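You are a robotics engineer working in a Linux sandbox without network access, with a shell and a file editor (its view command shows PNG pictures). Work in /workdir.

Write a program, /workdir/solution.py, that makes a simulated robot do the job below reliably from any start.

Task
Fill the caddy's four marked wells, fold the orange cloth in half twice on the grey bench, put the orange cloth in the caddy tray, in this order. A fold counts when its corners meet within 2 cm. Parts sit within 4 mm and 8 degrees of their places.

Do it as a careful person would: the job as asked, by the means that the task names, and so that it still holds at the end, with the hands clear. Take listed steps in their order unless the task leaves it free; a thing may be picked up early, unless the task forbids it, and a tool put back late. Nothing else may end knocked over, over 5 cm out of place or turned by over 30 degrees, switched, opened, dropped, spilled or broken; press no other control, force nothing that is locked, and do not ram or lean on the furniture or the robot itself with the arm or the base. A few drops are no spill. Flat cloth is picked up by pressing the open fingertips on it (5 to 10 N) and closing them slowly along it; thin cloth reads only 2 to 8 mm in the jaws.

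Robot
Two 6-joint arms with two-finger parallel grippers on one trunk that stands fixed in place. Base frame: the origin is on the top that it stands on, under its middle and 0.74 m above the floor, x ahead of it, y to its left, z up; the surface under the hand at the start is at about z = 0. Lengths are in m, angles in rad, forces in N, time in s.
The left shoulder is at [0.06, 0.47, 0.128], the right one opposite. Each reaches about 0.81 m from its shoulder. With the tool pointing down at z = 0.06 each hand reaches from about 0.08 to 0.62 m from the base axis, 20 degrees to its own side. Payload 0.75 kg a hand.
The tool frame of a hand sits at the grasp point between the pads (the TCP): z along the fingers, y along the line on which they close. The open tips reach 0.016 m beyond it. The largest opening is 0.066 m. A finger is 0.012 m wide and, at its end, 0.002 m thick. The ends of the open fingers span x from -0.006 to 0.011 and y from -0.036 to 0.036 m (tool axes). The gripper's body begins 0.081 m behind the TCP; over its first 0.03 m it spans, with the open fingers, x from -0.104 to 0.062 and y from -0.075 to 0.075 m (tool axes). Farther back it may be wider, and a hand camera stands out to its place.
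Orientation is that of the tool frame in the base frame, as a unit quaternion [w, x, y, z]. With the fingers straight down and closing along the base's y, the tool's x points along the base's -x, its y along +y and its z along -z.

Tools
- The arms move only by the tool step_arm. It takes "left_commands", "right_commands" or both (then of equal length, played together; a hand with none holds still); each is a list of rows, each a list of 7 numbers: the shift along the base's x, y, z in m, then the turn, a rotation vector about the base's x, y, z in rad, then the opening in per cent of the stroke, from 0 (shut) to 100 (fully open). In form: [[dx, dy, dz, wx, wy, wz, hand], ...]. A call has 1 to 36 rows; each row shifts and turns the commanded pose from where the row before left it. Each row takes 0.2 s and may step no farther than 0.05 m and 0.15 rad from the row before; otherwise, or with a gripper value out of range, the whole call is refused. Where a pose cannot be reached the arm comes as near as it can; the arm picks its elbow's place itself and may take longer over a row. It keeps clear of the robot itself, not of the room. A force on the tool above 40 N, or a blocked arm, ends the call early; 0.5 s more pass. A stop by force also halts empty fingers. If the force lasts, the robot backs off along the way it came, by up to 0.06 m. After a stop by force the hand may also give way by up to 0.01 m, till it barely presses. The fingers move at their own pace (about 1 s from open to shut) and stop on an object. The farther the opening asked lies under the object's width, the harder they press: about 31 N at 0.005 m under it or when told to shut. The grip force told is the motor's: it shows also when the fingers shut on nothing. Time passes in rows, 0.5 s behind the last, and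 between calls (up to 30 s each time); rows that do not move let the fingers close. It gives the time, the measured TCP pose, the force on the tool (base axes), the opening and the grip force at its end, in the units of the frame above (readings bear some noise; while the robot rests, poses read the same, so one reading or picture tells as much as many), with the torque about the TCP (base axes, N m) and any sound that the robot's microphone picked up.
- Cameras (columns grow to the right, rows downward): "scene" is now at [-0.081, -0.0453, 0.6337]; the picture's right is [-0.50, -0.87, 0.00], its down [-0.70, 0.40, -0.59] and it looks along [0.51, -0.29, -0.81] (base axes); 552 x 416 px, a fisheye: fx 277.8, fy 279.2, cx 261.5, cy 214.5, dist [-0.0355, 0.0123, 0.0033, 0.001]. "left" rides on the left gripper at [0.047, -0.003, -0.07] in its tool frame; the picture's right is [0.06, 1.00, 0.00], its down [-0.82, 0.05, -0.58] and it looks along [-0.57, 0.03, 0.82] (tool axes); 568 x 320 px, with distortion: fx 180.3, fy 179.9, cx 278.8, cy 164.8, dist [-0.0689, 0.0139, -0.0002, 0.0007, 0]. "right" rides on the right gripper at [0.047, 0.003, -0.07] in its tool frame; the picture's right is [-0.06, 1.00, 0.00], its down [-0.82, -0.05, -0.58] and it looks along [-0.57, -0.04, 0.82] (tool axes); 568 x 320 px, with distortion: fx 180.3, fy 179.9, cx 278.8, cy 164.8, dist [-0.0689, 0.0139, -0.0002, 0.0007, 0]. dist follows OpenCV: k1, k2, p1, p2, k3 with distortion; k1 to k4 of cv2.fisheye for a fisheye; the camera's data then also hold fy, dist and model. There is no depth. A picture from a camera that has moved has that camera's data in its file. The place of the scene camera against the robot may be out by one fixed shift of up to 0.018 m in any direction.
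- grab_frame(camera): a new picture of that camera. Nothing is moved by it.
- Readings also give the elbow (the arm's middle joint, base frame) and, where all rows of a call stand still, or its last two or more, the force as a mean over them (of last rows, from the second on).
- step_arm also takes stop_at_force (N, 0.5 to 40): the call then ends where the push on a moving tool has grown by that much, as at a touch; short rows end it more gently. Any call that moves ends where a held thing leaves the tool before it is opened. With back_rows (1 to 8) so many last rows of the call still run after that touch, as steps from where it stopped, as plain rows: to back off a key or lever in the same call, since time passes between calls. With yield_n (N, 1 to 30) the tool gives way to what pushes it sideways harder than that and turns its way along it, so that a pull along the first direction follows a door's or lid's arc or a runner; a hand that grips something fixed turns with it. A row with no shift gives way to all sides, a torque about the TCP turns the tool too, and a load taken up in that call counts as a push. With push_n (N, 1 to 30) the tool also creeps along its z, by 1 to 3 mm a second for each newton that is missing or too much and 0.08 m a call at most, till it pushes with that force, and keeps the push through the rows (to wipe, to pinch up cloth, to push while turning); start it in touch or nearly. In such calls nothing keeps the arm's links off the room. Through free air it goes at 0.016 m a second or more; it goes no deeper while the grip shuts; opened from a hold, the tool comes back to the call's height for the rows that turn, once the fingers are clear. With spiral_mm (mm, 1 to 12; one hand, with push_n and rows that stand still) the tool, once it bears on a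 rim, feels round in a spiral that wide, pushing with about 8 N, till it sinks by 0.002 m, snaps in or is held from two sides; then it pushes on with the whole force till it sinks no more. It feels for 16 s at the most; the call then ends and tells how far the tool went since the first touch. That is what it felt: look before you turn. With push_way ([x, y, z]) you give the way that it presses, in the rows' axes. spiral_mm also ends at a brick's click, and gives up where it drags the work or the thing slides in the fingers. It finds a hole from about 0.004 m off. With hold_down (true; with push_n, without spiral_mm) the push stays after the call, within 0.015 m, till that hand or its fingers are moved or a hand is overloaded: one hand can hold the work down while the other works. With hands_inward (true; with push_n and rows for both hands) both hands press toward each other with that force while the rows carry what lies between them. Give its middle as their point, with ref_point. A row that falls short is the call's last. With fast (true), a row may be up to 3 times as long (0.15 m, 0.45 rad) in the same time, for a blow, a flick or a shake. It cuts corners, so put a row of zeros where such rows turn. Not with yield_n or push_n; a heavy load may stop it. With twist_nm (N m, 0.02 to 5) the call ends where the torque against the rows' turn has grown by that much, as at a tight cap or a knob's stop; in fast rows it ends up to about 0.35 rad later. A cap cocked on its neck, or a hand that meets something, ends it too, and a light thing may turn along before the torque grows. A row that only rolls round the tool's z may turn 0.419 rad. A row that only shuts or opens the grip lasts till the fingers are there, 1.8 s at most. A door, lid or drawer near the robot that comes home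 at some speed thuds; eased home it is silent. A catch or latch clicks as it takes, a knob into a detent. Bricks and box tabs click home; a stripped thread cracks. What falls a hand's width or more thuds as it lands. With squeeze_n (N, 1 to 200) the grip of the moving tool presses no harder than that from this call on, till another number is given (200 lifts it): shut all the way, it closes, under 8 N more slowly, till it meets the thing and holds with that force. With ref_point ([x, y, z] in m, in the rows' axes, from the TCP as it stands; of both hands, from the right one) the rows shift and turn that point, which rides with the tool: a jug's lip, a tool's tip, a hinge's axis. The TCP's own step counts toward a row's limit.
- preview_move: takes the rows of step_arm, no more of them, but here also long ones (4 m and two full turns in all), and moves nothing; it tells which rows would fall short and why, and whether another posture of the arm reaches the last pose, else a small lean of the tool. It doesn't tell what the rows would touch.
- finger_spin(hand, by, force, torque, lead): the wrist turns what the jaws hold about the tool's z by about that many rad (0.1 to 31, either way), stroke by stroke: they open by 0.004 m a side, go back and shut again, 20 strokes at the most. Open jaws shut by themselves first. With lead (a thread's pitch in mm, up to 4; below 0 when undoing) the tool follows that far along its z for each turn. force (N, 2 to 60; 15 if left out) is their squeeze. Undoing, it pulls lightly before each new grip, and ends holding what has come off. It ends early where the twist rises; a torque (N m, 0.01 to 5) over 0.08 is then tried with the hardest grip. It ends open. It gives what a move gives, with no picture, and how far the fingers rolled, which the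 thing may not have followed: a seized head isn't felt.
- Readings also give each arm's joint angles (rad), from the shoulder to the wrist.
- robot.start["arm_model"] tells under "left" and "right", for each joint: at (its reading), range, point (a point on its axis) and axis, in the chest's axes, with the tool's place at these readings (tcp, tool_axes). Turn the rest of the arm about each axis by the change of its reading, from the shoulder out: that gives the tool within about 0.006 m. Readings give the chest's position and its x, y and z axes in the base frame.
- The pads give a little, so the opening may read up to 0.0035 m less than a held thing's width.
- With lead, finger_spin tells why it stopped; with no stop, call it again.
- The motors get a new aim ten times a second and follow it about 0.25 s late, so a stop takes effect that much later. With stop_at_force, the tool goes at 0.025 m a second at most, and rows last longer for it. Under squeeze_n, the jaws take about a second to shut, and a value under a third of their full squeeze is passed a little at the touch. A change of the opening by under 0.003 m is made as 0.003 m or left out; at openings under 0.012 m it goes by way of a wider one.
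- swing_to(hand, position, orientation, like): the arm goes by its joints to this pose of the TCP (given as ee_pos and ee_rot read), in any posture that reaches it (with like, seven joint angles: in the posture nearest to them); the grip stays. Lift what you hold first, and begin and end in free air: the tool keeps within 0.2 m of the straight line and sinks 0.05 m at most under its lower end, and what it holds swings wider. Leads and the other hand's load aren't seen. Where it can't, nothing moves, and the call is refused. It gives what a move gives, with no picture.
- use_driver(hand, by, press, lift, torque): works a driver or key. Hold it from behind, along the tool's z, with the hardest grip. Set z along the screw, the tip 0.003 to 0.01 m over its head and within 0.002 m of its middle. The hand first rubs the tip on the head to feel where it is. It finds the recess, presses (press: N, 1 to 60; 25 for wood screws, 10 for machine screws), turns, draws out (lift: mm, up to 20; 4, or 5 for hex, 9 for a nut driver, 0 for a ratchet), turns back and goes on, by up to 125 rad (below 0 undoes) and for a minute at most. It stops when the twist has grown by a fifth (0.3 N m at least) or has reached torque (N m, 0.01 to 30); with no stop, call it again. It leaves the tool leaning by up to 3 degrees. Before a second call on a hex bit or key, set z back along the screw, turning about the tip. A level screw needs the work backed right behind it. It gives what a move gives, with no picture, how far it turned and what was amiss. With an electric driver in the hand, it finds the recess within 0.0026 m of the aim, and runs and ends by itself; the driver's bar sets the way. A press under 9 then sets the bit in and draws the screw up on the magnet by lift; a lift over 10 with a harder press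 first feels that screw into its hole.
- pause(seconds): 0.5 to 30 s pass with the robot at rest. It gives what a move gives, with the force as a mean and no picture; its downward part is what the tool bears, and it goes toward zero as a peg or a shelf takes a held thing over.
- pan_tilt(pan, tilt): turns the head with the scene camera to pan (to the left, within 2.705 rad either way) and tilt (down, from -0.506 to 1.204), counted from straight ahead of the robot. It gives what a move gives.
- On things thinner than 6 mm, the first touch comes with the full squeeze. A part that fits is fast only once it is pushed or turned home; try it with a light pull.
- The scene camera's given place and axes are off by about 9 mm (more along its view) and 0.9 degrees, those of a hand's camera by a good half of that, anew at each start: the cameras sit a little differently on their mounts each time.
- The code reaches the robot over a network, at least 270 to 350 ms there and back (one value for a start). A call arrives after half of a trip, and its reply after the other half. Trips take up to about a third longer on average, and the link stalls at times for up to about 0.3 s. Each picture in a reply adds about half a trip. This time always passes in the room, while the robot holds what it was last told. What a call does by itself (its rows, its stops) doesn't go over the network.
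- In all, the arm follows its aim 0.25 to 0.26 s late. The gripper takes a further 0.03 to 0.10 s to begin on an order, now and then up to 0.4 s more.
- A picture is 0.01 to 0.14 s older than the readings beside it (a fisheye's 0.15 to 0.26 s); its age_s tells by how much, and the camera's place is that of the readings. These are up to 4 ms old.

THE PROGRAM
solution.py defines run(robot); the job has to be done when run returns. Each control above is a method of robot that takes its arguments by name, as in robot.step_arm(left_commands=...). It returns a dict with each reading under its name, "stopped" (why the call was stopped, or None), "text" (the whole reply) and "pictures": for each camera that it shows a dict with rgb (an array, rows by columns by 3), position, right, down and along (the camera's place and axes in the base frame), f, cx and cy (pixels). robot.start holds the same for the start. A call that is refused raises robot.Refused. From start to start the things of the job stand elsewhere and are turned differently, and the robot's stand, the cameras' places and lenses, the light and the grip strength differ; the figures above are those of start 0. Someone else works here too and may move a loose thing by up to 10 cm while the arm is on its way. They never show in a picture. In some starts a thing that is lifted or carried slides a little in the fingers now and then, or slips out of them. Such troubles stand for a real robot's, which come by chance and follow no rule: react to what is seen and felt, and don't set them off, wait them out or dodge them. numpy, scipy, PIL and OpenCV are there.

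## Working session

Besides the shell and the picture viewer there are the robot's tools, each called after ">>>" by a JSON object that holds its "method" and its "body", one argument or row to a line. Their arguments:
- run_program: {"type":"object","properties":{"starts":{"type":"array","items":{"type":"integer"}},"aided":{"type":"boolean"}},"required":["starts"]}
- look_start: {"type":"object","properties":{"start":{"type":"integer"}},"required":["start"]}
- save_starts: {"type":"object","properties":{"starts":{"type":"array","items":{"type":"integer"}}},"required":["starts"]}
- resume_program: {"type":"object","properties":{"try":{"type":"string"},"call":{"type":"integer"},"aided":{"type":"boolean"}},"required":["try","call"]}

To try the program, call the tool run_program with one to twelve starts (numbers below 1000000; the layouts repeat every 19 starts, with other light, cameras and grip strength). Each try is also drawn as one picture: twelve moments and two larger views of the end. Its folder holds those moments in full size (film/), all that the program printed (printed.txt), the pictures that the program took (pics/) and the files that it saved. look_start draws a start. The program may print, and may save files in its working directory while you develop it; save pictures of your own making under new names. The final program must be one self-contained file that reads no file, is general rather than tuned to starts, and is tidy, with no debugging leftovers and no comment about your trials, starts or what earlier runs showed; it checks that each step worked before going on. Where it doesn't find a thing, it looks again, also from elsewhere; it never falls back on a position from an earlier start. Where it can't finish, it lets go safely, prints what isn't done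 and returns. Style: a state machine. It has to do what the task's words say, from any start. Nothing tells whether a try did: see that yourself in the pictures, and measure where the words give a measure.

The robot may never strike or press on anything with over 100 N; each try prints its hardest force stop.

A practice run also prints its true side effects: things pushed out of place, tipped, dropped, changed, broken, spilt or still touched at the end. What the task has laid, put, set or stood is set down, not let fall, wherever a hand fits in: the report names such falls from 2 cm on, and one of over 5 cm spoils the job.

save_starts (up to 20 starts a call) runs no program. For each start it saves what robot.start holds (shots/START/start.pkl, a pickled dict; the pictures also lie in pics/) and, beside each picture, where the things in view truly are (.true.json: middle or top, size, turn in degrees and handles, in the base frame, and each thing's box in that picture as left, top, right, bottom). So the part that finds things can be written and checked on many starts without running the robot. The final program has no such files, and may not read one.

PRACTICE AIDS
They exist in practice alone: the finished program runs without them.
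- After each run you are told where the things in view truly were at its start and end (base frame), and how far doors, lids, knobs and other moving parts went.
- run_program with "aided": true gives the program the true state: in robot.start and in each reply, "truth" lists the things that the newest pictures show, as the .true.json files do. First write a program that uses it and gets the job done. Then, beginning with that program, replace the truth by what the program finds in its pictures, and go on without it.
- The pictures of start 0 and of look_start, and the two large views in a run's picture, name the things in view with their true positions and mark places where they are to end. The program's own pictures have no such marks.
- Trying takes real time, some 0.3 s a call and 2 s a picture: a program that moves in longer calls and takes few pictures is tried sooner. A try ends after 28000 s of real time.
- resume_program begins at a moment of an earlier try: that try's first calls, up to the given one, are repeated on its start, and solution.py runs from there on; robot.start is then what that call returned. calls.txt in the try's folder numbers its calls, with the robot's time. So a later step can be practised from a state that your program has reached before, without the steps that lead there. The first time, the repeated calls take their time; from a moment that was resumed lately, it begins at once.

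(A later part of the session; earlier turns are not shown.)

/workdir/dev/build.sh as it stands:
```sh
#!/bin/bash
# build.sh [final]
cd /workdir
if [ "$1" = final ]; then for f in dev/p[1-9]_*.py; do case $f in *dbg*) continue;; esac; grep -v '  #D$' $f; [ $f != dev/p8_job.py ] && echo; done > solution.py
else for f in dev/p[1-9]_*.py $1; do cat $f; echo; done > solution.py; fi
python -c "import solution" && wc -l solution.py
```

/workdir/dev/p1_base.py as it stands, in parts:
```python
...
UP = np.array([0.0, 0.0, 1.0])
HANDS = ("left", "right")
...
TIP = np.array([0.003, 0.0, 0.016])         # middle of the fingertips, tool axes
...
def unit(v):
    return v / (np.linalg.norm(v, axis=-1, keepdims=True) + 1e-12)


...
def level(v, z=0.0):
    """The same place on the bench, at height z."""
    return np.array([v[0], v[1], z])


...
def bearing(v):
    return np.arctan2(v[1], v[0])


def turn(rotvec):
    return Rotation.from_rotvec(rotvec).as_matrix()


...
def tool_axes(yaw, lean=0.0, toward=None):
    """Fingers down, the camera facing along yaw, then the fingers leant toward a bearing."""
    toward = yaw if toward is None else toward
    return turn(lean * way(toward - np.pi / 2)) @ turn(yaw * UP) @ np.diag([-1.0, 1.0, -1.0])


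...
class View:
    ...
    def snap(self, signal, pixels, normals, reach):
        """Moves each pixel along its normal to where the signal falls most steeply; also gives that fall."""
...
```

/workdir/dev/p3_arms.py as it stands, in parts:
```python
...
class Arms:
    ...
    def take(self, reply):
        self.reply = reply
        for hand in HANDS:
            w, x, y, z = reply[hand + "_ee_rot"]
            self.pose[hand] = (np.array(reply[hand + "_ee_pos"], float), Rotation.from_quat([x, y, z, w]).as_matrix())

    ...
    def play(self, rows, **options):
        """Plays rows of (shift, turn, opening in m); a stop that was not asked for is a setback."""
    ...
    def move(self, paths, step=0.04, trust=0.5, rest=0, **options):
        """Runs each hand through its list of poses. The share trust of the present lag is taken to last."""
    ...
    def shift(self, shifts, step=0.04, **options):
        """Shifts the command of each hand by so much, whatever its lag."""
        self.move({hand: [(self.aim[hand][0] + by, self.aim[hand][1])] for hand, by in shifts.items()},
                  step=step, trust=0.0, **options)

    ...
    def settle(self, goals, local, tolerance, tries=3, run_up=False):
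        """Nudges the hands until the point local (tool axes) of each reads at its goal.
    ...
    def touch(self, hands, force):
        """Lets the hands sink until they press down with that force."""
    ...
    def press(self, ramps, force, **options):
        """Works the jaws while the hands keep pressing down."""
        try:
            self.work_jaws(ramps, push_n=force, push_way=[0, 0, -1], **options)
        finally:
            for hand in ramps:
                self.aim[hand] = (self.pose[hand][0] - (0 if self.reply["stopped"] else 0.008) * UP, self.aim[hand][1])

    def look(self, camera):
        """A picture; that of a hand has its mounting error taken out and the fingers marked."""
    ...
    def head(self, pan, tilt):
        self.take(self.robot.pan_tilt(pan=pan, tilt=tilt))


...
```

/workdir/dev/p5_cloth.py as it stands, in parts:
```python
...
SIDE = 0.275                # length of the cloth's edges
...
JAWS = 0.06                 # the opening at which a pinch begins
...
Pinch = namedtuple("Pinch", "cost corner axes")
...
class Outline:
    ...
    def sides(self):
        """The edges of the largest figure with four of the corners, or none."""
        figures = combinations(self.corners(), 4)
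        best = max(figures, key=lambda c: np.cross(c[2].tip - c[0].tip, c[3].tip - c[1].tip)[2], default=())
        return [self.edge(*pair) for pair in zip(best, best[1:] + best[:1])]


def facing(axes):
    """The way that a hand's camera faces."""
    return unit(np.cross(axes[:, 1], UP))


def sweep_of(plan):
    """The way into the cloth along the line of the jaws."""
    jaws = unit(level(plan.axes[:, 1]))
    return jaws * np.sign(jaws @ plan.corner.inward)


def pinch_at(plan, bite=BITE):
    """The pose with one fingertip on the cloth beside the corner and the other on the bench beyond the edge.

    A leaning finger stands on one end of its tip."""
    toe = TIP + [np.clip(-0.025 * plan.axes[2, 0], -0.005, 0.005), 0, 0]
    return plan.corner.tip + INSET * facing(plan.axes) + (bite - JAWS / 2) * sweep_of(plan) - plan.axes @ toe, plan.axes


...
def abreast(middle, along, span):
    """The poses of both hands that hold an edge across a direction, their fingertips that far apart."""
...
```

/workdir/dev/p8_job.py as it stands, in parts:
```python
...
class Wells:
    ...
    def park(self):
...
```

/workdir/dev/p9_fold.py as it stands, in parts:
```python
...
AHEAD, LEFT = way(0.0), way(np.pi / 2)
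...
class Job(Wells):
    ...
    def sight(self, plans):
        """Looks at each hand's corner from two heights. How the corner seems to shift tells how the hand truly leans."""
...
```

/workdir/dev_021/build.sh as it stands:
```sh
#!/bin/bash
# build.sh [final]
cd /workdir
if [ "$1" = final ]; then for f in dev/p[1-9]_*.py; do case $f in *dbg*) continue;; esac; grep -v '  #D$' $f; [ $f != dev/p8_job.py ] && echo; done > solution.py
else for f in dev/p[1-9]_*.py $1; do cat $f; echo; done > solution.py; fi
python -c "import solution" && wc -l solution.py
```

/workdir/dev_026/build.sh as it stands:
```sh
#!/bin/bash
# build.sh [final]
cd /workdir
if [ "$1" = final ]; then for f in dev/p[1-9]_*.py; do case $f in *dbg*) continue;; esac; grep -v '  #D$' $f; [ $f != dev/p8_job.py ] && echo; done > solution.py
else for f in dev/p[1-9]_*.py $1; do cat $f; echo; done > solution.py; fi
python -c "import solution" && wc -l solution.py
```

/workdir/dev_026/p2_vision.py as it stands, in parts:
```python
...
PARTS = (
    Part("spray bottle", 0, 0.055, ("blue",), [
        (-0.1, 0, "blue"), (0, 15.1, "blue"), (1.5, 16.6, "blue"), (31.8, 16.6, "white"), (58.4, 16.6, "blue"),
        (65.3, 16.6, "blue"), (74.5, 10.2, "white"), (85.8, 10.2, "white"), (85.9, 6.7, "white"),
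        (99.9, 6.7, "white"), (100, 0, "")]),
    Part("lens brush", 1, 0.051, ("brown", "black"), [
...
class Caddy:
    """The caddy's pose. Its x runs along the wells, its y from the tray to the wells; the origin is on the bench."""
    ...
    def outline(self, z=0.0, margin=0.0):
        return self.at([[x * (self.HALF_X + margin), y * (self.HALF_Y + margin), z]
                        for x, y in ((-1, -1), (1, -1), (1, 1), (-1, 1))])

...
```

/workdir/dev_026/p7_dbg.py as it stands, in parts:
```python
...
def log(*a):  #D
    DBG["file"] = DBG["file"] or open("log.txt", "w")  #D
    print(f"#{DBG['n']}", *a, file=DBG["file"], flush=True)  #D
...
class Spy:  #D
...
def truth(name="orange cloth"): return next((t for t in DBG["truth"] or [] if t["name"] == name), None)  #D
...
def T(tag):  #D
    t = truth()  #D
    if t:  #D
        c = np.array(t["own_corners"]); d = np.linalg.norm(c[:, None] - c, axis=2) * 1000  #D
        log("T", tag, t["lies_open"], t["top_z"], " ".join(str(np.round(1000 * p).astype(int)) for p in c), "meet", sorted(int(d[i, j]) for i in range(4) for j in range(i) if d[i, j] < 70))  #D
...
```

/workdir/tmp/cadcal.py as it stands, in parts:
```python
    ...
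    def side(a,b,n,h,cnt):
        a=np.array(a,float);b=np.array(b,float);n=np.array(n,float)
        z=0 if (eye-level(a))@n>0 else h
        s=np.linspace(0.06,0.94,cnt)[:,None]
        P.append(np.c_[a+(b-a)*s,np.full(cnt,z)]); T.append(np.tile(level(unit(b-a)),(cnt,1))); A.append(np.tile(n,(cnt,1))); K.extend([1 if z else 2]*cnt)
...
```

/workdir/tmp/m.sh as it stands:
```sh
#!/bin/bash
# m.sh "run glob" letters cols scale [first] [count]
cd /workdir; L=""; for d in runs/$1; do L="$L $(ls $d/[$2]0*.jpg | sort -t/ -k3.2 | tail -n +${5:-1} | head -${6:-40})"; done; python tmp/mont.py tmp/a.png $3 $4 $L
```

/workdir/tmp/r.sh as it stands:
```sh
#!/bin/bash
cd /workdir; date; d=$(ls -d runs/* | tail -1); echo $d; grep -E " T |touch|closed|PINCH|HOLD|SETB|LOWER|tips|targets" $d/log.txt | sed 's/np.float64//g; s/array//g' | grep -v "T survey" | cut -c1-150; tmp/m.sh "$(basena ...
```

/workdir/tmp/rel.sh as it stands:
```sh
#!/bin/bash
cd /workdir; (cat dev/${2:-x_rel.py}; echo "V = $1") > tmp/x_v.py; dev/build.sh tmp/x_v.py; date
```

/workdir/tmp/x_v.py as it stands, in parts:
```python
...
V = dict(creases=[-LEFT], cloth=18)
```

```bash
cd /workdir; tmp/r.sh wv; grep -E "MIDS|corner" runs/046_start7/log.txt | cut -c1-200
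```

```text
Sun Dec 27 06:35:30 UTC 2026
runs/046_start7
#19 T before 0.49 0.018 [252 206   3] [251 205   1] [526 214   6] [520 213  11] meet [2, 7]
#27 touch left [-2.1  0.7 -0.4]
#27 touch right [-2.  -1.7  1. ]
#28 closed left [-1.8  0.4  0.2] 0.0027
#28 closed right [-3.5  0.3  2.4] 0.0044
#28 T pinched 0.42 0.019 [269 212   3] [268 209   1] [516 212   4] [507 212  13] meet [3, 12]
#30 PINCH [0.3882 0.1895 0.    ] [0.3879 0.1101 0.    ] 79 [(0.0027, 6.7), (0.0044, 8.5)]
#31 T up 0.43 0.04 [260 211   3] [261 210   1] [511 200   4] [501 200  12] meet [2, 12]
#32 T hang 0.1 0.172 [316 222  37] [325 177  10] [333 183   9] [336 206  36] meet [10, 25, 35, 40, 50, 53]
#33 HOLD [(0.0025, 6.3), (0.0034, 4.6)]
#34 T half 0.19 0.102 [322 208   1] [348 170   1] [350 175   2] [351 190   4] meet [5, 15, 20, 34, 43, 46]
#36 T down 0.26 0.038 [366 209   1] [359 168   2] [361 170   1] [385 197   4] meet [3, 22, 36, 39, 39, 41]
#37 T opened 0.29 0.031 [368 210   1] [359 168   2] [361 170   1] [386 198   3] meet [3, 21, 37, 40, 40, 42]
#38 T FOLD2 0.29 0.03 [368 211   1] [359 168   2] [361 170   1] [386 198   3] meet [3, 22, 37, 40, 41, 43]
#42 T END 0.29 0.03 [368 211   1] [359 168   2] [361 170   1] [386 198   3] meet [3, 22, 37, 40, 41, 43]
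#12 corner left 0.88 0.94 [0.2499 0.2065 0.    ] off [-8.  7.  0.] vis 2.6 used 2.6 true (1, array([ 1, -1,  1]))
#13 corner right 0.7 0.77 [0.2504 0.0817 0.    ] off [-12.   9.   0.] vis -0.0 used -0.0 true (1, array([  1, 123,   1]))
#18 corner left 0.73 0.8 [0.5242 0.214  0.    ] off [-10.   8.   0.] vis 1.1 used 1.2 true (2, array([2, 0, 6]))
#19 corner right 0.82 0.32 [0.5276 0.092  0.    ] off [-28.   6.   0.] vis -0.6 used -0.0 true (3, array([ -8, 121,  11]))
#19 MIDS {'left': array([ 0.3862,  0.2102, -0.    ]), 'right': array([0.389 , 0.0868, 0.    ])} [0.3872 0.2095 0.0052] skew 1.1715393614636898
```

View /workdir/tmp/a.png

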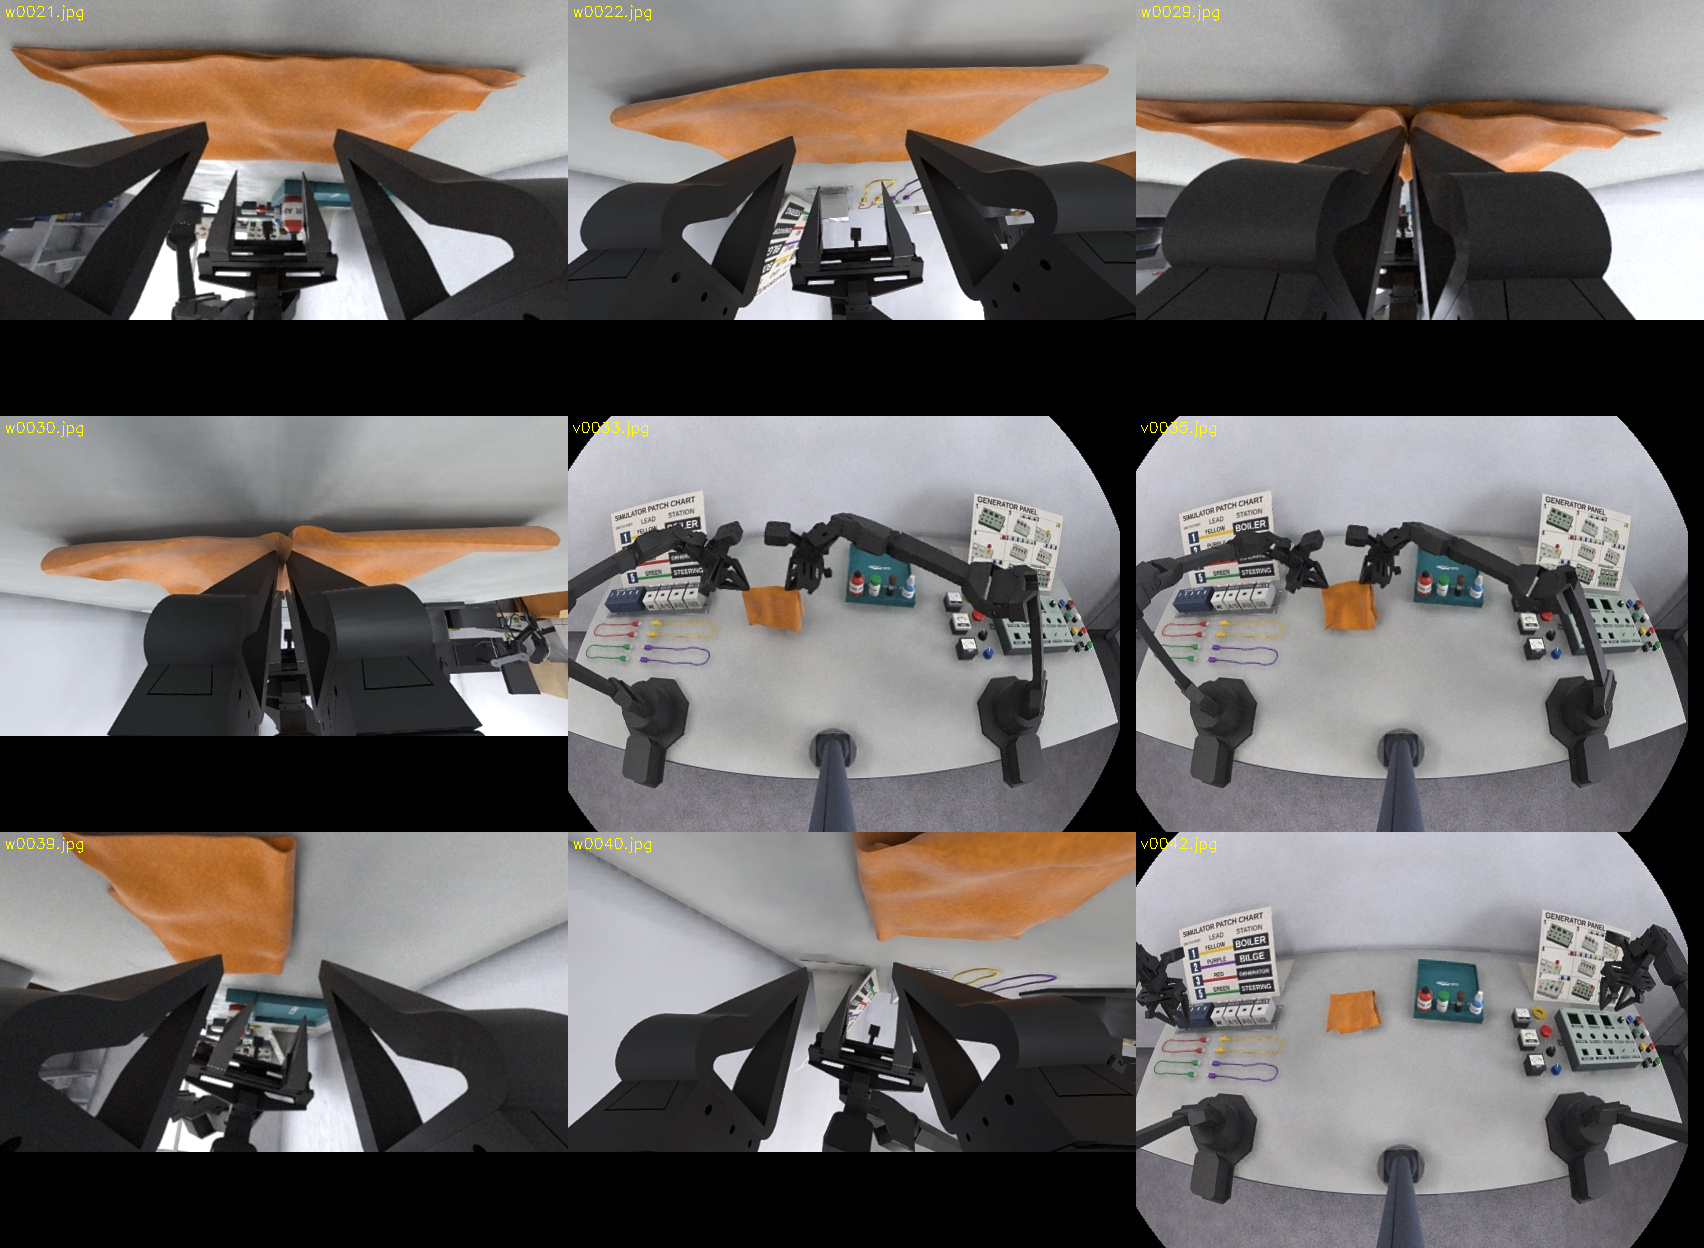

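```bash
cd /workdir; tmp/rel.sh "dict(creases=[-LEFT], cloth=18, jaws=0.064, inset=0.012, p1=[(-0.06, 0.125), (-0.04, 0.105), (0.02, 0.075)], p2=[(0.06, 0.04), (0.09, 0.018)], adv=0.005)" x_mid2.py
```

```text
2016 solution.py
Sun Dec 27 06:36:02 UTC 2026
```

>>> {"method": "resume_program", "body": {
  "try": "031_start7",
  "call": 251,
  "aided": true
}}

```text
start 7: the program ran to its end; ended at 546 s after 42 calls; force stops 0; side effects: none; picture: runs/047_start7/film.png
truly, at the start (base frame, m): teal caddy middle [0.529, -0.148, 0.014], turned 85.0 degrees; small spray bottle middle [0.457, 0.096, 0.05], turned 63.0 degrees; lens brush middle [0.273, -0.11, 0.048], turned 42.0 degrees; swab tube middle [0.235, -0.026, 0.04], turned -132.0 degrees; air duster can middle [0.123, -0.139, 0.05], turned 26.0 degrees; orange cloth middle [0.307, 0.12, 0.019], its own corners [[0.244, 0.206, 0.03], [0.286, 0.12, 0.001], [0.255, 0.084, 0.006], [0.375, 0.183, 0.001]], 26% lying open; grey bench top [0.341, -0.025, 0.0], turned -90.0 degrees; caddy tray top [0.557, -0.151, 0.004], turned 85.0 degrees; white panel meter middle [0.326, -0.36, 0.021], turned -90.0 degrees; black panel meter middle [0.246, -0.36, 0.021], turned -90.0 degrees; grey panel meter middle [0.406, -0.36, 0.021], turned -90.0 degrees; yellow patch lead middle [0.326, 0.434, 0.003]; purple patch lead middle [0.238, 0.434, 0.003]; black pointer knob middle [0.298, -0.438, 0.01], turned -90.0 degrees; red mushroom head middle [0.364, -0.438, 0.013], turned -90.0 degrees; blue pointer knob middle [0.237, -0.438, 0.01], turned -90.0 degrees
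truly, at the end (base frame, m): teal caddy middle [0.528, -0.149, 0.014], turned 84.0 degrees; small spray bottle middle [0.423, -0.214, 0.054], turned 43.0 degrees; lens brush middle [0.428, -0.163, 0.052], turned 48.0 degrees; swab tube middle [0.433, -0.117, 0.044], turned -123.0 degrees; air duster can middle [0.437, -0.067, 0.054], turned 7.0 degrees; orange cloth middle [0.443, 0.144, 0.006], its own corners [[0.368, 0.205, 0.005], [0.357, 0.185, 0.001], [0.363, 0.196, 0.001], [0.4, 0.216, 0.001]], 27% lying open; grey bench top [0.341, -0.025, 0.0], turned -90.0 degrees; caddy tray top [0.556, -0.151, 0.004], turned 84.0 degrees; purple network plug middle [0.217, 0.569, 0.007], turned 0.0 degrees; blue pointer knob middle [0.237, -0.438, 0.01], turned -90.0 degrees; purple network plug middle [0.259, 0.569, 0.007], turned 0.0 degrees; purple patch lead middle [0.238, 0.434, 0.003]; black pointer knob middle [0.298, -0.438, 0.01], turned -90.0 degrees; black panel meter middle [0.246, -0.36, 0.021], turned -90.0 degrees; yellow network plug middle [0.305, 0.569, 0.007], turned 0.0 degrees; red mushroom head middle [0.364, -0.438, 0.013], turned -90.0 degrees
```

```bash
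cd /workdir; tmp/r.sh wv
```

```text
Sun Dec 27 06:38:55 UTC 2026
runs/047_start7
#19 T before 0.49 0.018 [252 206   3] [251 205   1] [526 214   6] [520 213  11] meet [2, 7]
#26 touch left [-1.9  0.8 -0.4]
#26 touch right [-1.5 -1.4  0.4]
#28 closed left [-2.4  2.8  0.6] 0.0042
#28 closed right [-6.5 -0.4  4.5] 0.004
#28 T pinched 0.39 0.03 [283 212   3] [276 205   1] [517 204   4] [503 209  11] meet [10, 16]
#30 PINCH [0.3904 0.1907 0.    ] [0.3884 0.1118 0.    ] 79 [(0.0042, 8.7), (0.004, 8.5)]
#31 T up 0.41 0.05 [278 210   3] [271 204   1] [507 209   5] [493 212  12] meet [9, 15]
#32 T hang 0.1 0.184 [326 216  51] [332 204  32] [336 212  32] [348 219  52] meet [8, 21, 22, 23, 24, 29]
#33 HOLD [(0.0042, 8.7), (0.0036, 6.8)]
#34 T half 0.16 0.11 [326 197  12] [341 184   1] [340 194   1] [382 206   5] meet [10, 18, 22, 43, 46, 57]
#36 T down 0.23 0.05 [367 205   8] [357 185   1] [363 197   1] [401 216   1] meet [11, 13, 23, 36, 42, 53]
#37 T opened 0.27 0.033 [368 205   5] [356 185   1] [363 196   1] [400 216   1] meet [11, 13, 23, 34, 42, 53]
#38 T FOLD2 0.27 0.031 [368 205   5] [357 185   1] [363 196   1] [400 216   1] meet [11, 12, 23, 34, 42, 53]
#42 T END 0.27 0.031 [368 205   5] [357 185   1] [363 196   1] [400 216   1] meet [11, 12, 23, 34, 42, 53]
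```

View /workdir/tmp/a.png

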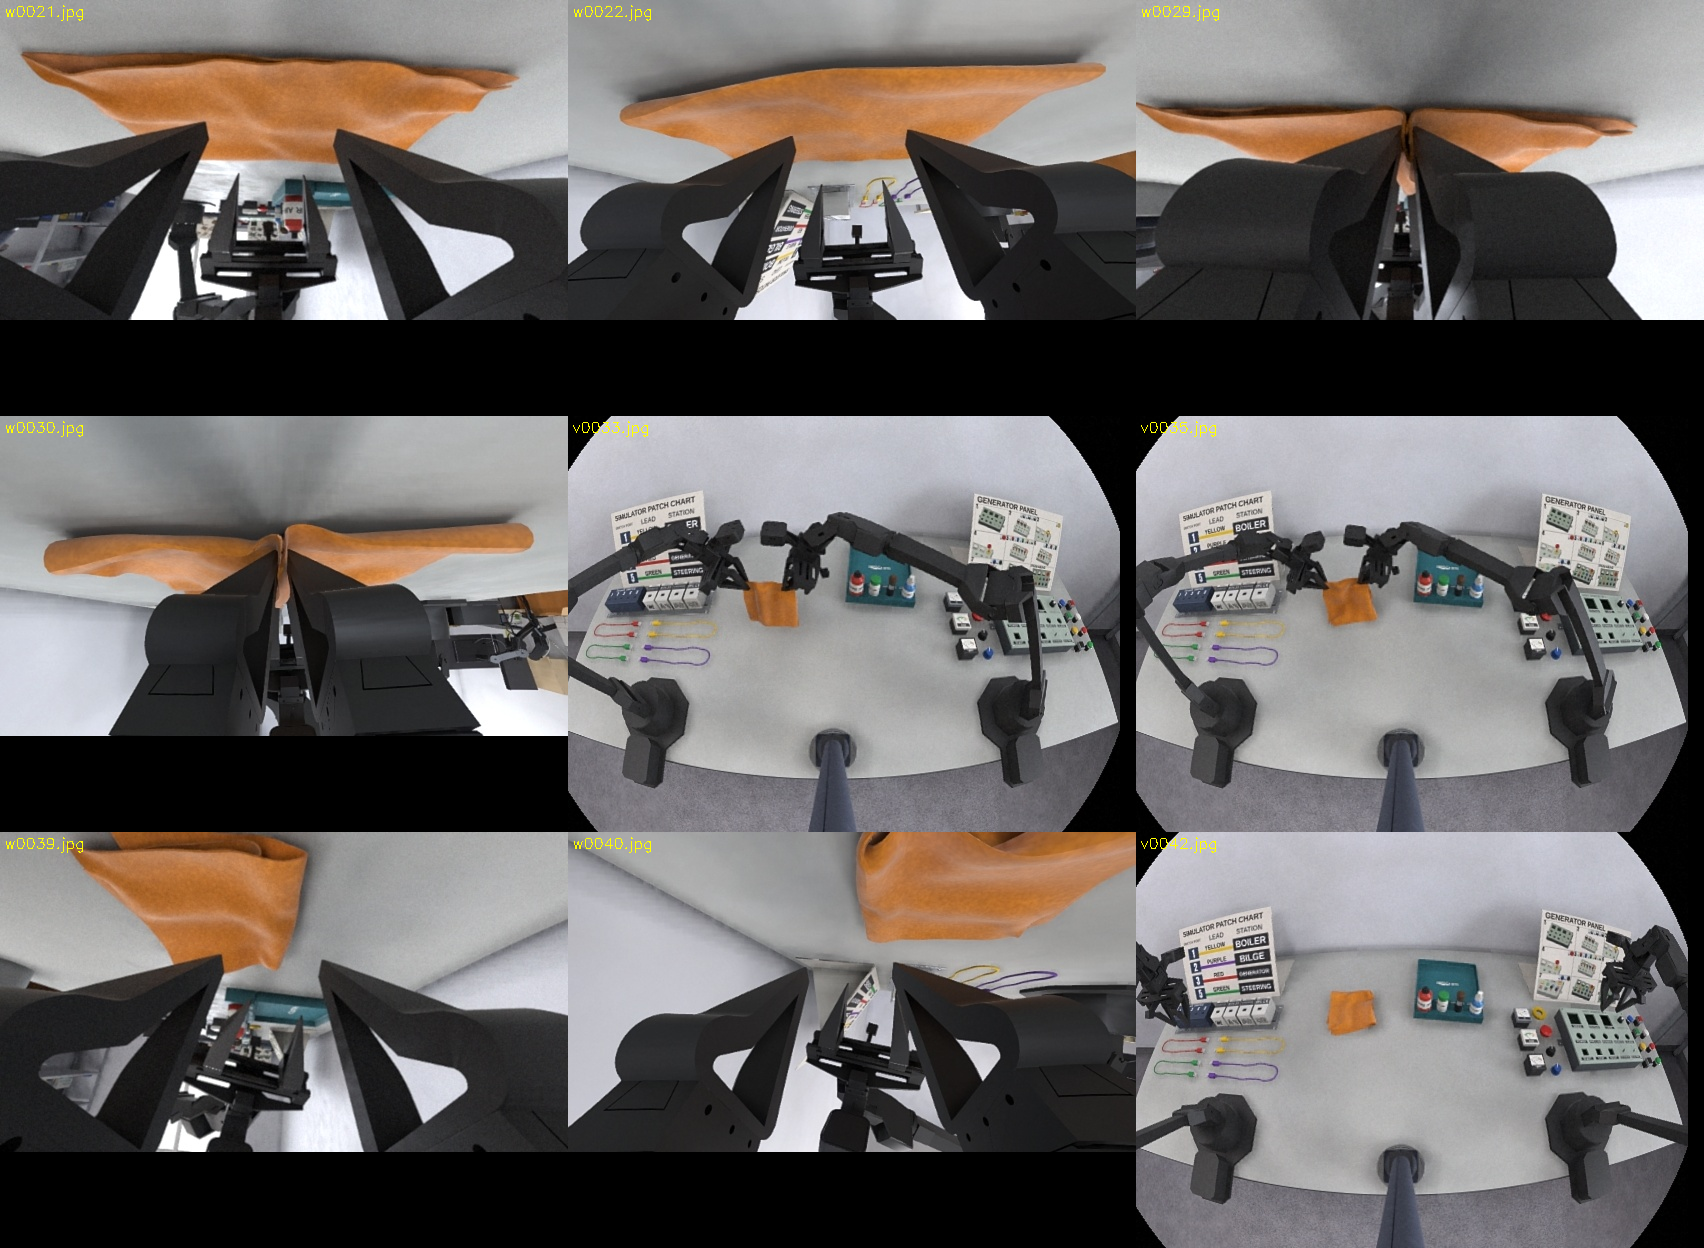

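```bash
cd /workdir; for d in runs/03[2-8]* runs/039_start{0,1,2,3,5,6,8}; do echo $d; grep -E " T (before|peeled|short|down|opened|wiped|FOLD1|FOLD2|END)" $d/log.txt | tac | awk '/FOLD2/{c++} c<2{print} /FOLD1/{if(c>=1) exit}' | tac | tail -11 | cut -c1-150; done
```

```text
runs/032_start7
#13 T before 0.49 0.018 [252 206   3] [251 205   1] [526 214   6] [520 213  11] meet [2, 7]
#19 T peeled 0.36 0.06 [298 193  38] [303 194  37] [520 204   5] [514 203  11] meet [5, 8]
runs/033_start7
#37 T down 0.24 0.027 [286 195  20] [286 188  14] [279 192   1] [297 207   1] meet [9, 15, 20, 23, 25, 25]
#41 T FOLD2 0.26 0.019 [267 197  10] [269 190   7] [282 193   1] [299 208   1] meet [7, 14, 17, 22, 35, 35]
runs/034_start7
#38 T down 0.24 0.03 [420 211  10] [421 204   7] [447 218   1] [441 221   6] meet [7, 8, 23, 26, 29, 30]
#44 T FOLD2 0.24 0.026 [385 213  16] [401 206  13] [431 224   2] [425 228   8] meet [9, 17, 32, 36, 43, 49]
runs/035_start7
runs/036_start7
#36 T down 0.22 0.038 [422 223  22] [424 217  20] [426 227   1] [421 229   8] meet [6, 8, 15, 17, 21, 21]
#44 T FOLD2 0.27 0.038 [458 234   7] [443 217   7] [426 227   1] [419 232   2] meet [8, 20, 22, 28, 33, 39]
runs/037_start7
#34 T down 0.25 0.036 [397 215  33] [324 136  21] [428 218   5] [422 219  12] meet [9, 32, 41]
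#46 T FOLD2 0.26 0.027 [430 221  13] [333 154   9] [428 218   3] [421 222   9] meet [9, 10, 10]
runs/038_start7
#22 T before 0.5 0.017 [179 169   3] [179 169   1] [456 183   5] [450 183  10] meet [2, 7]
#28 T peeled 0.43 0.044 [236 177  38] [237 168  30] [473 182   5] [468 182  10] meet [7, 12]
#30 T short 0.25 0.06 [401 181  54] [402 173  46] [473 182   5] [468 182  10] meet [7, 11]
#33 T down 0.24 0.038 [437 180  32] [438 171  24] [474 182   5] [469 183  11] meet [7, 12, 35, 38, 42, 45]
#34 T opened 0.24 0.039 [435 178  34] [436 172  28] [474 182   5] [469 184  11] meet [8, 8, 39, 41, 45, 48]
#35 T wiped 0.26 0.024 [481 187  15] [464 183  16] [474 183   1] [469 188   5] meet [8, 13, 15, 16, 17, 18]
#38 T FOLD2 0.26 0.024 [481 187  16] [464 183  16] [474 183   1] [469 188   5] meet [8, 13, 16, 17, 17, 18]
#52 T before 0.26 0.021 [521 154  16] [520 137  16] [523 147   1] [517 142   5] meet [8, 12, 16, 16, 17, 18]
#65 T END 0.25 0.029 [485 -97  29] [ 486 -116   22] [485 -96   6] [481 -98  13] meet [8, 16, 20, 20, 23, 25]
runs/039_start0
#411 T FOLD1 0.49 0.024 [ 244 -108    2] [ 255 -116    5] [248 149  20] [260 158   2] meet [13, 23]
#429 T before 0.49 0.023 [234  63   3] [224  53   4] [490  64  20] [503  49   1] meet [14, 27]
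#435 T peeled 0.4 0.037 [266  61  22] [262  50  22] [484  63  20] [496  48   1] meet [11, 27]
#437 T short 0.22 0.059 [445  69  44] [443  59  42] [484  65  18] [496  48   1] meet [10, 26, 47, 47, 67, 69]
#443 T down 0.22 0.034 [458  50  22] [456  40  21] [486  66  13] [501  44   1] meet [10, 29, 33, 40, 48, 49]
#444 T opened 0.22 0.035 [463  51  26] [452  41  22] [486  67  10] [501  44   1] meet [15, 28, 32, 44, 46, 53]
#445 T wiped 0.24 0.031 [489  60  24] [488  46  22] [487  68   7] [503  51   1] meet [14, 18, 24, 26, 26, 28]
#448 T FOLD2 0.28 0.025 [494  63  21] [529  56  15] [487  68   7] [503  51   1] meet [16, 24, 25, 29, 36, 44]
#462 T before 0.28 0.025 [285  -8  17] [292  26  16] [282 -18   6] [298   0   1] meet [15, 22, 24, 30, 34, 46]
#476 T END 0.26 0.031 [ 305 -286   19] [ 309 -255   20] [ 310 -314   11] [ 321 -264    5] meet [21, 29, 30, 31, 51, 59]
runs/039_start1
#224 T down 0.43 0.038 [487 120   5] [489  96   4] [253 111  19] [217  96   3] meet [24, 42]
#225 T wiped 0.46 0.029 [487 120   5] [489  96   4] [236 111   1] [217 103   4] meet [20, 24]
#237 T before 0.46 0.029 [487 120   5] [489  96   4] [236 111   1] [217 103   4] meet [20, 24]
#243 T peeled 0.39 0.05 [501 127   3] [498 108   4] [286 115  31] [276 114  11] meet [19, 22]
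#245 T short 0.21 0.074 [501 127   3] [498 108   4] [460 116  55] [452 114  33] meet [19, 23, 54, 58, 64, 67]
#248 T down 0.21 0.054 [502 128   2] [499 120   4] [470 118  36] [459 116  18] meet [8, 21, 42, 43, 47, 47]
#249 T opened 0.21 0.057 [502 128   1] [499 120   3] [464 119  45] [455 118  22] meet [8, 24, 47, 52, 54, 58]
#250 T wiped 0.21 0.052 [513 132   1] [511 125   3] [509 120  41] [494 121  19] meet [7, 23, 26, 28, 38, 41]
#253 T FOLD2 0.27 0.028 [513 131   1] [510 128   3] [555 144  16] [547 129   5] meet [4, 20, 34, 37, 46, 49]
#267 T before 0.27 0.027 [248  67   1] [251  64   3] [239 108  16] [252 100   3] meet [4, 20, 33, 36, 44, 47]
#281 T END 0.25 0.042 [ 243 -179    5] [ 247 -186    7] [ 237 -146   24] [ 246 -161    8] meet [8, 18, 23, 25, 38, 44]
runs/039_start2
#187 T FOLD1 0.51 0.019 [297 -80   4] [287 -80   1] [280 194   5] [290 182   3] meet [10, 15]
#205 T before 0.51 0.019 [234 101   4] [234 112   1] [510 128   4] [499 117   3] meet [11, 15]
#211 T peeled 0.45 0.04 [250  89  23] [285 115  28] [503 136   5] [493 125   3] meet [15, 43]
#213 T short 0.25 0.062 [496  99  51] [464 123  51] [508 135   5] [498 124   3] meet [15, 39, 54, 58, 59, 64]
#216 T down 0.24 0.042 [513 104  31] [476 119  31] [508 135   5] [498 124   3] meet [15, 35, 37, 39, 40, 44]
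#217 T opened 0.25 0.04 [518 111  19] [476 123  30] [508 135   5] [498 124   4] meet [14, 28, 29, 34, 42, 45]
#218 T wiped 0.25 0.035 [518 117  14] [481 124  29] [508 135   5] [499 124   3] meet [14, 22, 23, 31, 37, 40]
#221 T FOLD2 0.25 0.035 [518 117  14] [481 125  29] [508 135   5] [499 124   3] meet [14, 22, 23, 31, 37, 40]
#235 T before 0.26 0.035 [280  82  15] [273  43  27] [263  74   4] [274  64   3] meet [14, 21, 22, 31, 39, 41]
#250 T END 0.24 0.048 [ 282 -176   18] [ 269 -208   28] [ 267 -169    7] [ 265 -182    8] meet [13, 19, 20, 33, 35, 44]
runs/039_start3
#232 T FOLD1 0.51 0.015 [278 258   1] [280 251   8] [315  -8   3] [302 -15   1] meet [10, 14]
#250 T before 0.51 0.016 [492 141   1] [485 138   7] [222 119   3] [217 132   1] meet [9, 14]
#256 T peeled 0.44 0.041 [491 152   1] [485 149   7] [262 126  35] [257 128  22] meet [9, 14]
#258 T short 0.26 0.054 [491 152   1] [485 149   7] [449 122  47] [444 124  35] meet [9, 13, 55, 60, 64, 69]
#263 T down 0.26 0.033 [492 152   1] [488 149   3] [453 138  26] [446 138  14] meet [5, 13, 43, 44, 48, 49]
#264 T opened 0.26 0.031 [491 150   1] [486 147   3] [447 142  28] [445 144  20] meet [6, 8, 44, 46, 50, 52]
#265 T wiped 0.26 0.021 [510 160   1] [506 157   3] [498 158  18] [484 151  17] meet [5, 15, 17, 20, 26, 31]
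#268 T FOLD2 0.26 0.022 [510 160   1] [506 157   3] [506 158  19] [489 156  22] meet [5, 16, 17, 18, 25, 29]
#282 T before 0.26 0.023 [382  87   1] [385  83   3] [385  84  18] [388  65  23] meet [5, 15, 17, 19, 27, 31]
#296 T END 0.26 0.037 [ 446 -163    5] [ 450 -170    7] [ 455 -176   24] [ 462 -197   29] meet [8, 18, 22, 24, 36, 44]
runs/039_start5
#239 T FOLD1 0.49 0.016 [276 -25   4] [269 -32   1] [267 242   7] [270 235   7] meet [7, 10]
#257 T before 0.51 0.015 [219 130   5] [214 136   1] [489 143   7] [484 139   7] meet [6, 8]
#263 T peeled 0.45 0.046 [261 127  46] [261 123  26] [494 152   7] [489 147   7] meet [7, 20]
#265 T short 0.27 0.068 [441 132  67] [442 127  47] [494 152   7] [489 147   7] meet [7, 20, 64]
#268 T down 0.25 0.045 [460 131  44] [461 125  23] [495 152   7] [491 147   6] meet [6, 21, 40, 46, 51, 55]
#269 T opened 0.25 0.045 [467 131  45] [456 127  27] [495 152   7] [492 147   6] meet [5, 21, 46, 49, 50, 51]
#270 T wiped 0.25 0.035 [512 140  35] [502 136  24] [504 161   7] [502 156   6] meet [5, 15, 26, 30, 34, 35]
#273 T FOLD2 0.27 0.023 [524 153   4] [510 143  18] [504 161   6] [502 156   6] meet [5, 19, 21, 22, 22, 22]
#287 T before 0.27 0.023 [391 115   4] [397  99  18] [377  98   6] [382  94   6] meet [6, 19, 22, 22, 22, 23]
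#301 T END 0.25 0.039 [ 359 -158   12] [ 368 -185   23] [ 352 -154   10] [ 354 -172    8] meet [8, 15, 18, 24, 30, 37]
runs/039_start6
#185 T FOLD1 0.49 0.016 [304  -6   8] [292 -10   1] [289 264   2] [296 256   3] meet [10, 14]
#212 T before 0.51 0.015 [192 135   8] [191 145   1] [466 164   2] [459 155   3] meet [11, 12]
#218 T peeled 0.45 0.049 [240 140  49] [238 144  27] [469 154   2] [461 146   3] meet [11, 22]
#220 T short 0.26 0.068 [417 148  67] [415 151  44] [469 155   2] [461 146   3] meet [12, 23, 61, 68]
#223 T down 0.25 0.05 [438 134  46] [436 136  23] [468 155   2] [461 147   3] meet [10, 23, 33, 42, 50, 57]
#224 T opened 0.25 0.05 [446 129  50] [437 137  27] [469 155   2] [461 147   3] meet [11, 25, 35, 44, 52, 59]
#225 T wiped 0.27 0.031 [485 150  15] [457 147  18] [469 163   1] [464 154   3] meet [10, 17, 24, 24, 26, 28]
#228 T FOLD2 0.27 0.026 [487 149  13] [458 147  17] [469 163   1] [465 155   3] meet [9, 17, 24, 25, 25, 29]
#242 T before 0.27 0.023 [247 119  12] [241  90  16] [230 105   1] [236  99   3] meet [8, 16, 23, 24, 24, 29]
#257 T END 0.25 0.04 [ 258 -169   12] [ 255 -194   18] [ 246 -172    6] [ 250 -187    7] meet [13, 13, 15, 20, 25, 26]
runs/039_start8
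#217 T FOLD1 0.49 0.017 [295 -22   3] [288 -27   1] [275 243   5] [289 240   3] meet [8, 14]
#235 T before 0.49 0.016 [230 109   3] [224 115   1] [497 128   6] [495 114   3] meet [8, 14]
#241 T peeled 0.43 0.048 [275 118  38] [274 114  21] [499 126   6] [496 112   3] meet [14, 17]
#243 T short 0.24 0.067 [451 118  56] [449 114  39] [499 126   6] [496 112   3] meet [14, 17, 59, 61, 69, 69]
#246 T down 0.24 0.046 [463 118  36] [461 114  19] [499 126   4] [496 111   3] meet [15, 17, 38, 42, 47, 48]
#247 T opened 0.24 0.049 [456 118  41] [456 112  18] [499 126   4] [496 112   3] meet [14, 23, 42, 47, 55, 57]
#248 T wiped 0.24 0.042 [505 111  39] [501 114  20] [515 128   4] [514 114   2] meet [14, 19, 22, 25, 38, 40]
#251 T FOLD2 0.26 0.033 [532 119  22] [506 110  30] [516 128   4] [514 114   2] meet [14, 25, 27, 28, 29, 33]
#265 T before 0.27 0.033 [350 112  18] [368  83  30] [350  96   4] [363  91   2] meet [14, 21, 29, 29, 34, 36]
#279 T END 0.26 0.033 [ 311 -141   22] [ 331 -172   33] [ 312 -150    8] [ 326 -155    6] meet [15, 16, 26, 32, 38, 38]
```

```bash
cd /workdir; cat > dev/x_fast.py <<'EOF'
class X(Job):
    def begin(self):
        self.park(); self.arms.head(0.0, 1.0); self.arms.look("scene")
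        c, t = np.array(truth("teal caddy")["centre"]), np.array(truth("caddy tray")["top"])
        self.caddy = Caddy(level(c), turn((bearing(c - t) - np.pi / 2) * UP)); self.seated = set(PARTS)
        self.creases = V.get("creases", []); self.tries["cloth"] = V.get("cloth", 7); self.tries["setback"] = 9
        return self.survey_cloth

    def judge_strip(self):
        arms = self.arms
        end = min(self.outline.sides(), key=lambda side: side.out[0])
        poses = abreast(end.middle, AHEAD, 0.085)
        self.plans = {hand: Pinch(0.0, corner, poses[hand][1]) for hand, corner in zip(HANDS, (end.left, end.right))}
        plans = self.sight(self.plans)
        T("before")
        bite, force = V["bite"], V.get("force", 7)
        poses = {hand: pinch_at(plan, bite) for hand, plan in plans.items()}
        poses = {hand: (p - V.get("out", 0.004) * facing(a), a) for hand, (p, a) in poses.items()}
        goals = {hand: tcp + 0.007 * UP for hand, (tcp, _) in poses.items()}
        arms.opening.update({hand: JAWS for hand in poses})
        arms.move({hand: [(goals[hand], axes)] for hand, (_, axes) in poses.items()}, 0.01, 1.0)
        arms.settle(goals, np.zeros(3), np.array([0.003, 0.003, 0.006]))
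        arms.touch(poses, force)
        ramp = np.linspace(JAWS, 0, 9)[1:]
        adv = {hand: JAWS / 2 * sweep_of(plan) - V.get("pull", 0.008) * facing(plan.axes) for hand, plan in plans.items()}
        arms.press({hand: ramp for hand in poses}, force, shifts={hand: np.tile(a / 8, (8, 1)) for hand, a in adv.items()})
        T("pinched"); log("  T t", arms.reply["t"])
        s = unit(np.cross(plans["left"].corner.tip - plans["right"].corner.tip, UP))
        way_ = SIDE - bite - V.get("unroll", 0.045)
        pts = np.vstack([[0, -0.008], [0.015, 0.03], [0.05, 0.06], [0.09, 0.085], [0.13, 0.08], [way_ - 0.025, 0.05], [way_, 0.022], [way_, 0.018]])
        rows = [np.r_[d * s + h * UP, 0, 0, 0, 0] for d, h in np.diff(pts, axis=0)]
        rows += [np.r_[0, 0, 0, 0, 0, 0, 0.016]] + [np.r_[0.015 * s - 0.001 * UP, 0, 0, 0, 0.016]] * 3 + [np.r_[0.03 * UP, 0, 0, 0, 0.016]] * 2
        arms.opening.update({h: 0.016 for h in HANDS})
        arms.play({h: rows for h in HANDS}); arms.aim.update(arms.pose)
        T("FOLD2"); log("  T t", arms.reply["t"])
        for h in HANDS: snap(arms.look(h), "w")
        T("FOLD2")
        arms.take(arms.robot.pause(seconds=20)); snap(arms.look("left"), "w"); T("waited")
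        # press the top corner flat for a long time
        arms.shift({"right": np.array([0, -0.15, 0.1])})
        c = np.array(truth()["own_corners"]); top = c[1]
        axes = tool_axes(-np.pi / 2)
        arms.opening["left"] = 0.004
        spot = level(top) + np.array([-0.012, -0.008, 0])
        arms.move({"left": [(spot + 0.05 * UP - axes @ TIP, axes)]}, 0.02, 1.0)
        arms.move({"left": [(spot + 0.016 * UP - axes @ TIP, axes)]}, 0.02, 1.0)
        arms.shift({"left": 0.02 * s}, 0.005)
        arms.touch(["left"], 10); snap(arms.look("left"), "w"); T("pressed")
        for _ in range(2): arms.take(arms.robot.pause(seconds=30)); log("  T F", arms.reply["left_wrist_force"])
        arms.look("left"); T("pressed long")
        arms.shift({"left": 0.05 * UP}, 0.01); snap(arms.look("left"), "w"); T("released")
        return None
def run(robot):
    x = X(Spy(robot)); x.run(x.begin)
EOF
tmp/rel.sh "dict(creases=[-LEFT], cloth=18, bite=0.035)" x_fast.py
```

```text
2022 solution.py
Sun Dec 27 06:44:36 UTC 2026
```

>>> {"method": "resume_program", "body": {
  "try": "031_start7",
  "call": 251,
  "aided": true
}}

```text
start 7: the program ran to its end; ended at 604 s after 35 calls; force stops 0; side effects: kit cloth is still touched; picture: runs/048_start7/film.png
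truly, at the start (base frame, m): teal caddy middle [0.529, -0.148, 0.014], turned 85.0 degrees; small spray bottle middle [0.457, 0.096, 0.05], turned 63.0 degrees; lens brush middle [0.273, -0.11, 0.048], turned 42.0 degrees; swab tube middle [0.235, -0.026, 0.04], turned -132.0 degrees; air duster can middle [0.123, -0.139, 0.05], turned 26.0 degrees; orange cloth middle [0.307, 0.12, 0.019], its own corners [[0.244, 0.206, 0.03], [0.286, 0.12, 0.001], [0.255, 0.084, 0.006], [0.375, 0.183, 0.001]], 26% lying open; grey bench top [0.341, -0.025, 0.0], turned -90.0 degrees; caddy tray top [0.557, -0.151, 0.004], turned 85.0 degrees; white panel meter middle [0.326, -0.36, 0.021], turned -90.0 degrees; black panel meter middle [0.246, -0.36, 0.021], turned -90.0 degrees; grey panel meter middle [0.406, -0.36, 0.021], turned -90.0 degrees; yellow patch lead middle [0.326, 0.434, 0.003]; purple patch lead middle [0.238, 0.434, 0.003]; black pointer knob middle [0.298, -0.438, 0.01], turned -90.0 degrees; red mushroom head middle [0.364, -0.438, 0.013], turned -90.0 degrees; blue pointer knob middle [0.237, -0.438, 0.01], turned -90.0 degrees
truly, at the end (base frame, m): teal caddy middle [0.528, -0.149, 0.014], turned 84.0 degrees; small spray bottle middle [0.423, -0.214, 0.054], turned 43.0 degrees; lens brush middle [0.428, -0.163, 0.052], turned 48.0 degrees; swab tube middle [0.433, -0.117, 0.044], turned -123.0 degrees; air duster can middle [0.437, -0.067, 0.054], turned 7.0 degrees; orange cloth middle [0.433, 0.142, 0.008], its own corners [[0.379, 0.125, 0.045], [0.365, 0.121, 0.003], [0.519, 0.221, 0.005], [0.515, 0.22, 0.012]], 29% lying open; grey bench top [0.341, -0.025, 0.0], turned -90.0 degrees; caddy tray top [0.556, -0.151, 0.004], turned 84.0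 degrees; yellow patch lead middle [0.326, 0.434, 0.003]; grey panel meter middle [0.406, -0.36, 0.021], turned -90.0 degrees; purple patch lead middle [0.238, 0.434, 0.003]; white panel meter middle [0.326, -0.36, 0.021], turned -90.0 degrees; black panel meter middle [0.246, -0.36, 0.021], turned -90.0 degrees; yellow stop collar middle [0.441, -0.443, 0.005], turned -90.0 degrees; red mushroom head middle [0.364, -0.438, 0.013], turned -90.0 degrees; black pointer knob middle [0.298, -0.438, 0.01], turned -90.0 degrees
```

```bash
cd /workdir; tmp/r.sh w
```

```text
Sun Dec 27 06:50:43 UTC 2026
runs/048_start7
#13 T before 0.49 0.018 [252 206   3] [251 205   1] [526 214   6] [520 213  11] meet [2, 7]
#18 T pinched 0.45 0.021 [277 206   5] [278 198   1] [519 218   5] [513 218  10] meet [7, 8]
#18   T t 504.6
#19 T FOLD2 0.28 0.062 [474 211  31] [370 123  11] [520 220   5] [515 218  11] meet [8, 46, 53]
#19   T t 506.9
#21 T FOLD2 0.28 0.062 [475 210  30] [370 123  11] [520 220   5] [515 218  11] meet [8, 45, 52]
#23 T waited 0.27 0.061 [477 210  30] [374 124  20] [520 220   5] [515 218  11] meet [8, 43, 50]
#30 T pressed 0.28 0.04 [385 117  12] [369 117   1] [519 221   5] [514 220  12] meet [8, 19]
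#31   T F [-0.1, 0.2, 13.0]
#32   T F [-1.7, 0.8, 13.0]
#33 T pressed long 0.28 0.039 [385 117  12] [369 117   1] [519 221   5] [514 220  12] meet [8, 19]
#35 T released 0.29 0.045 [379 125  45] [365 121   3] [519 221   5] [515 220  12] meet [8, 44]
```

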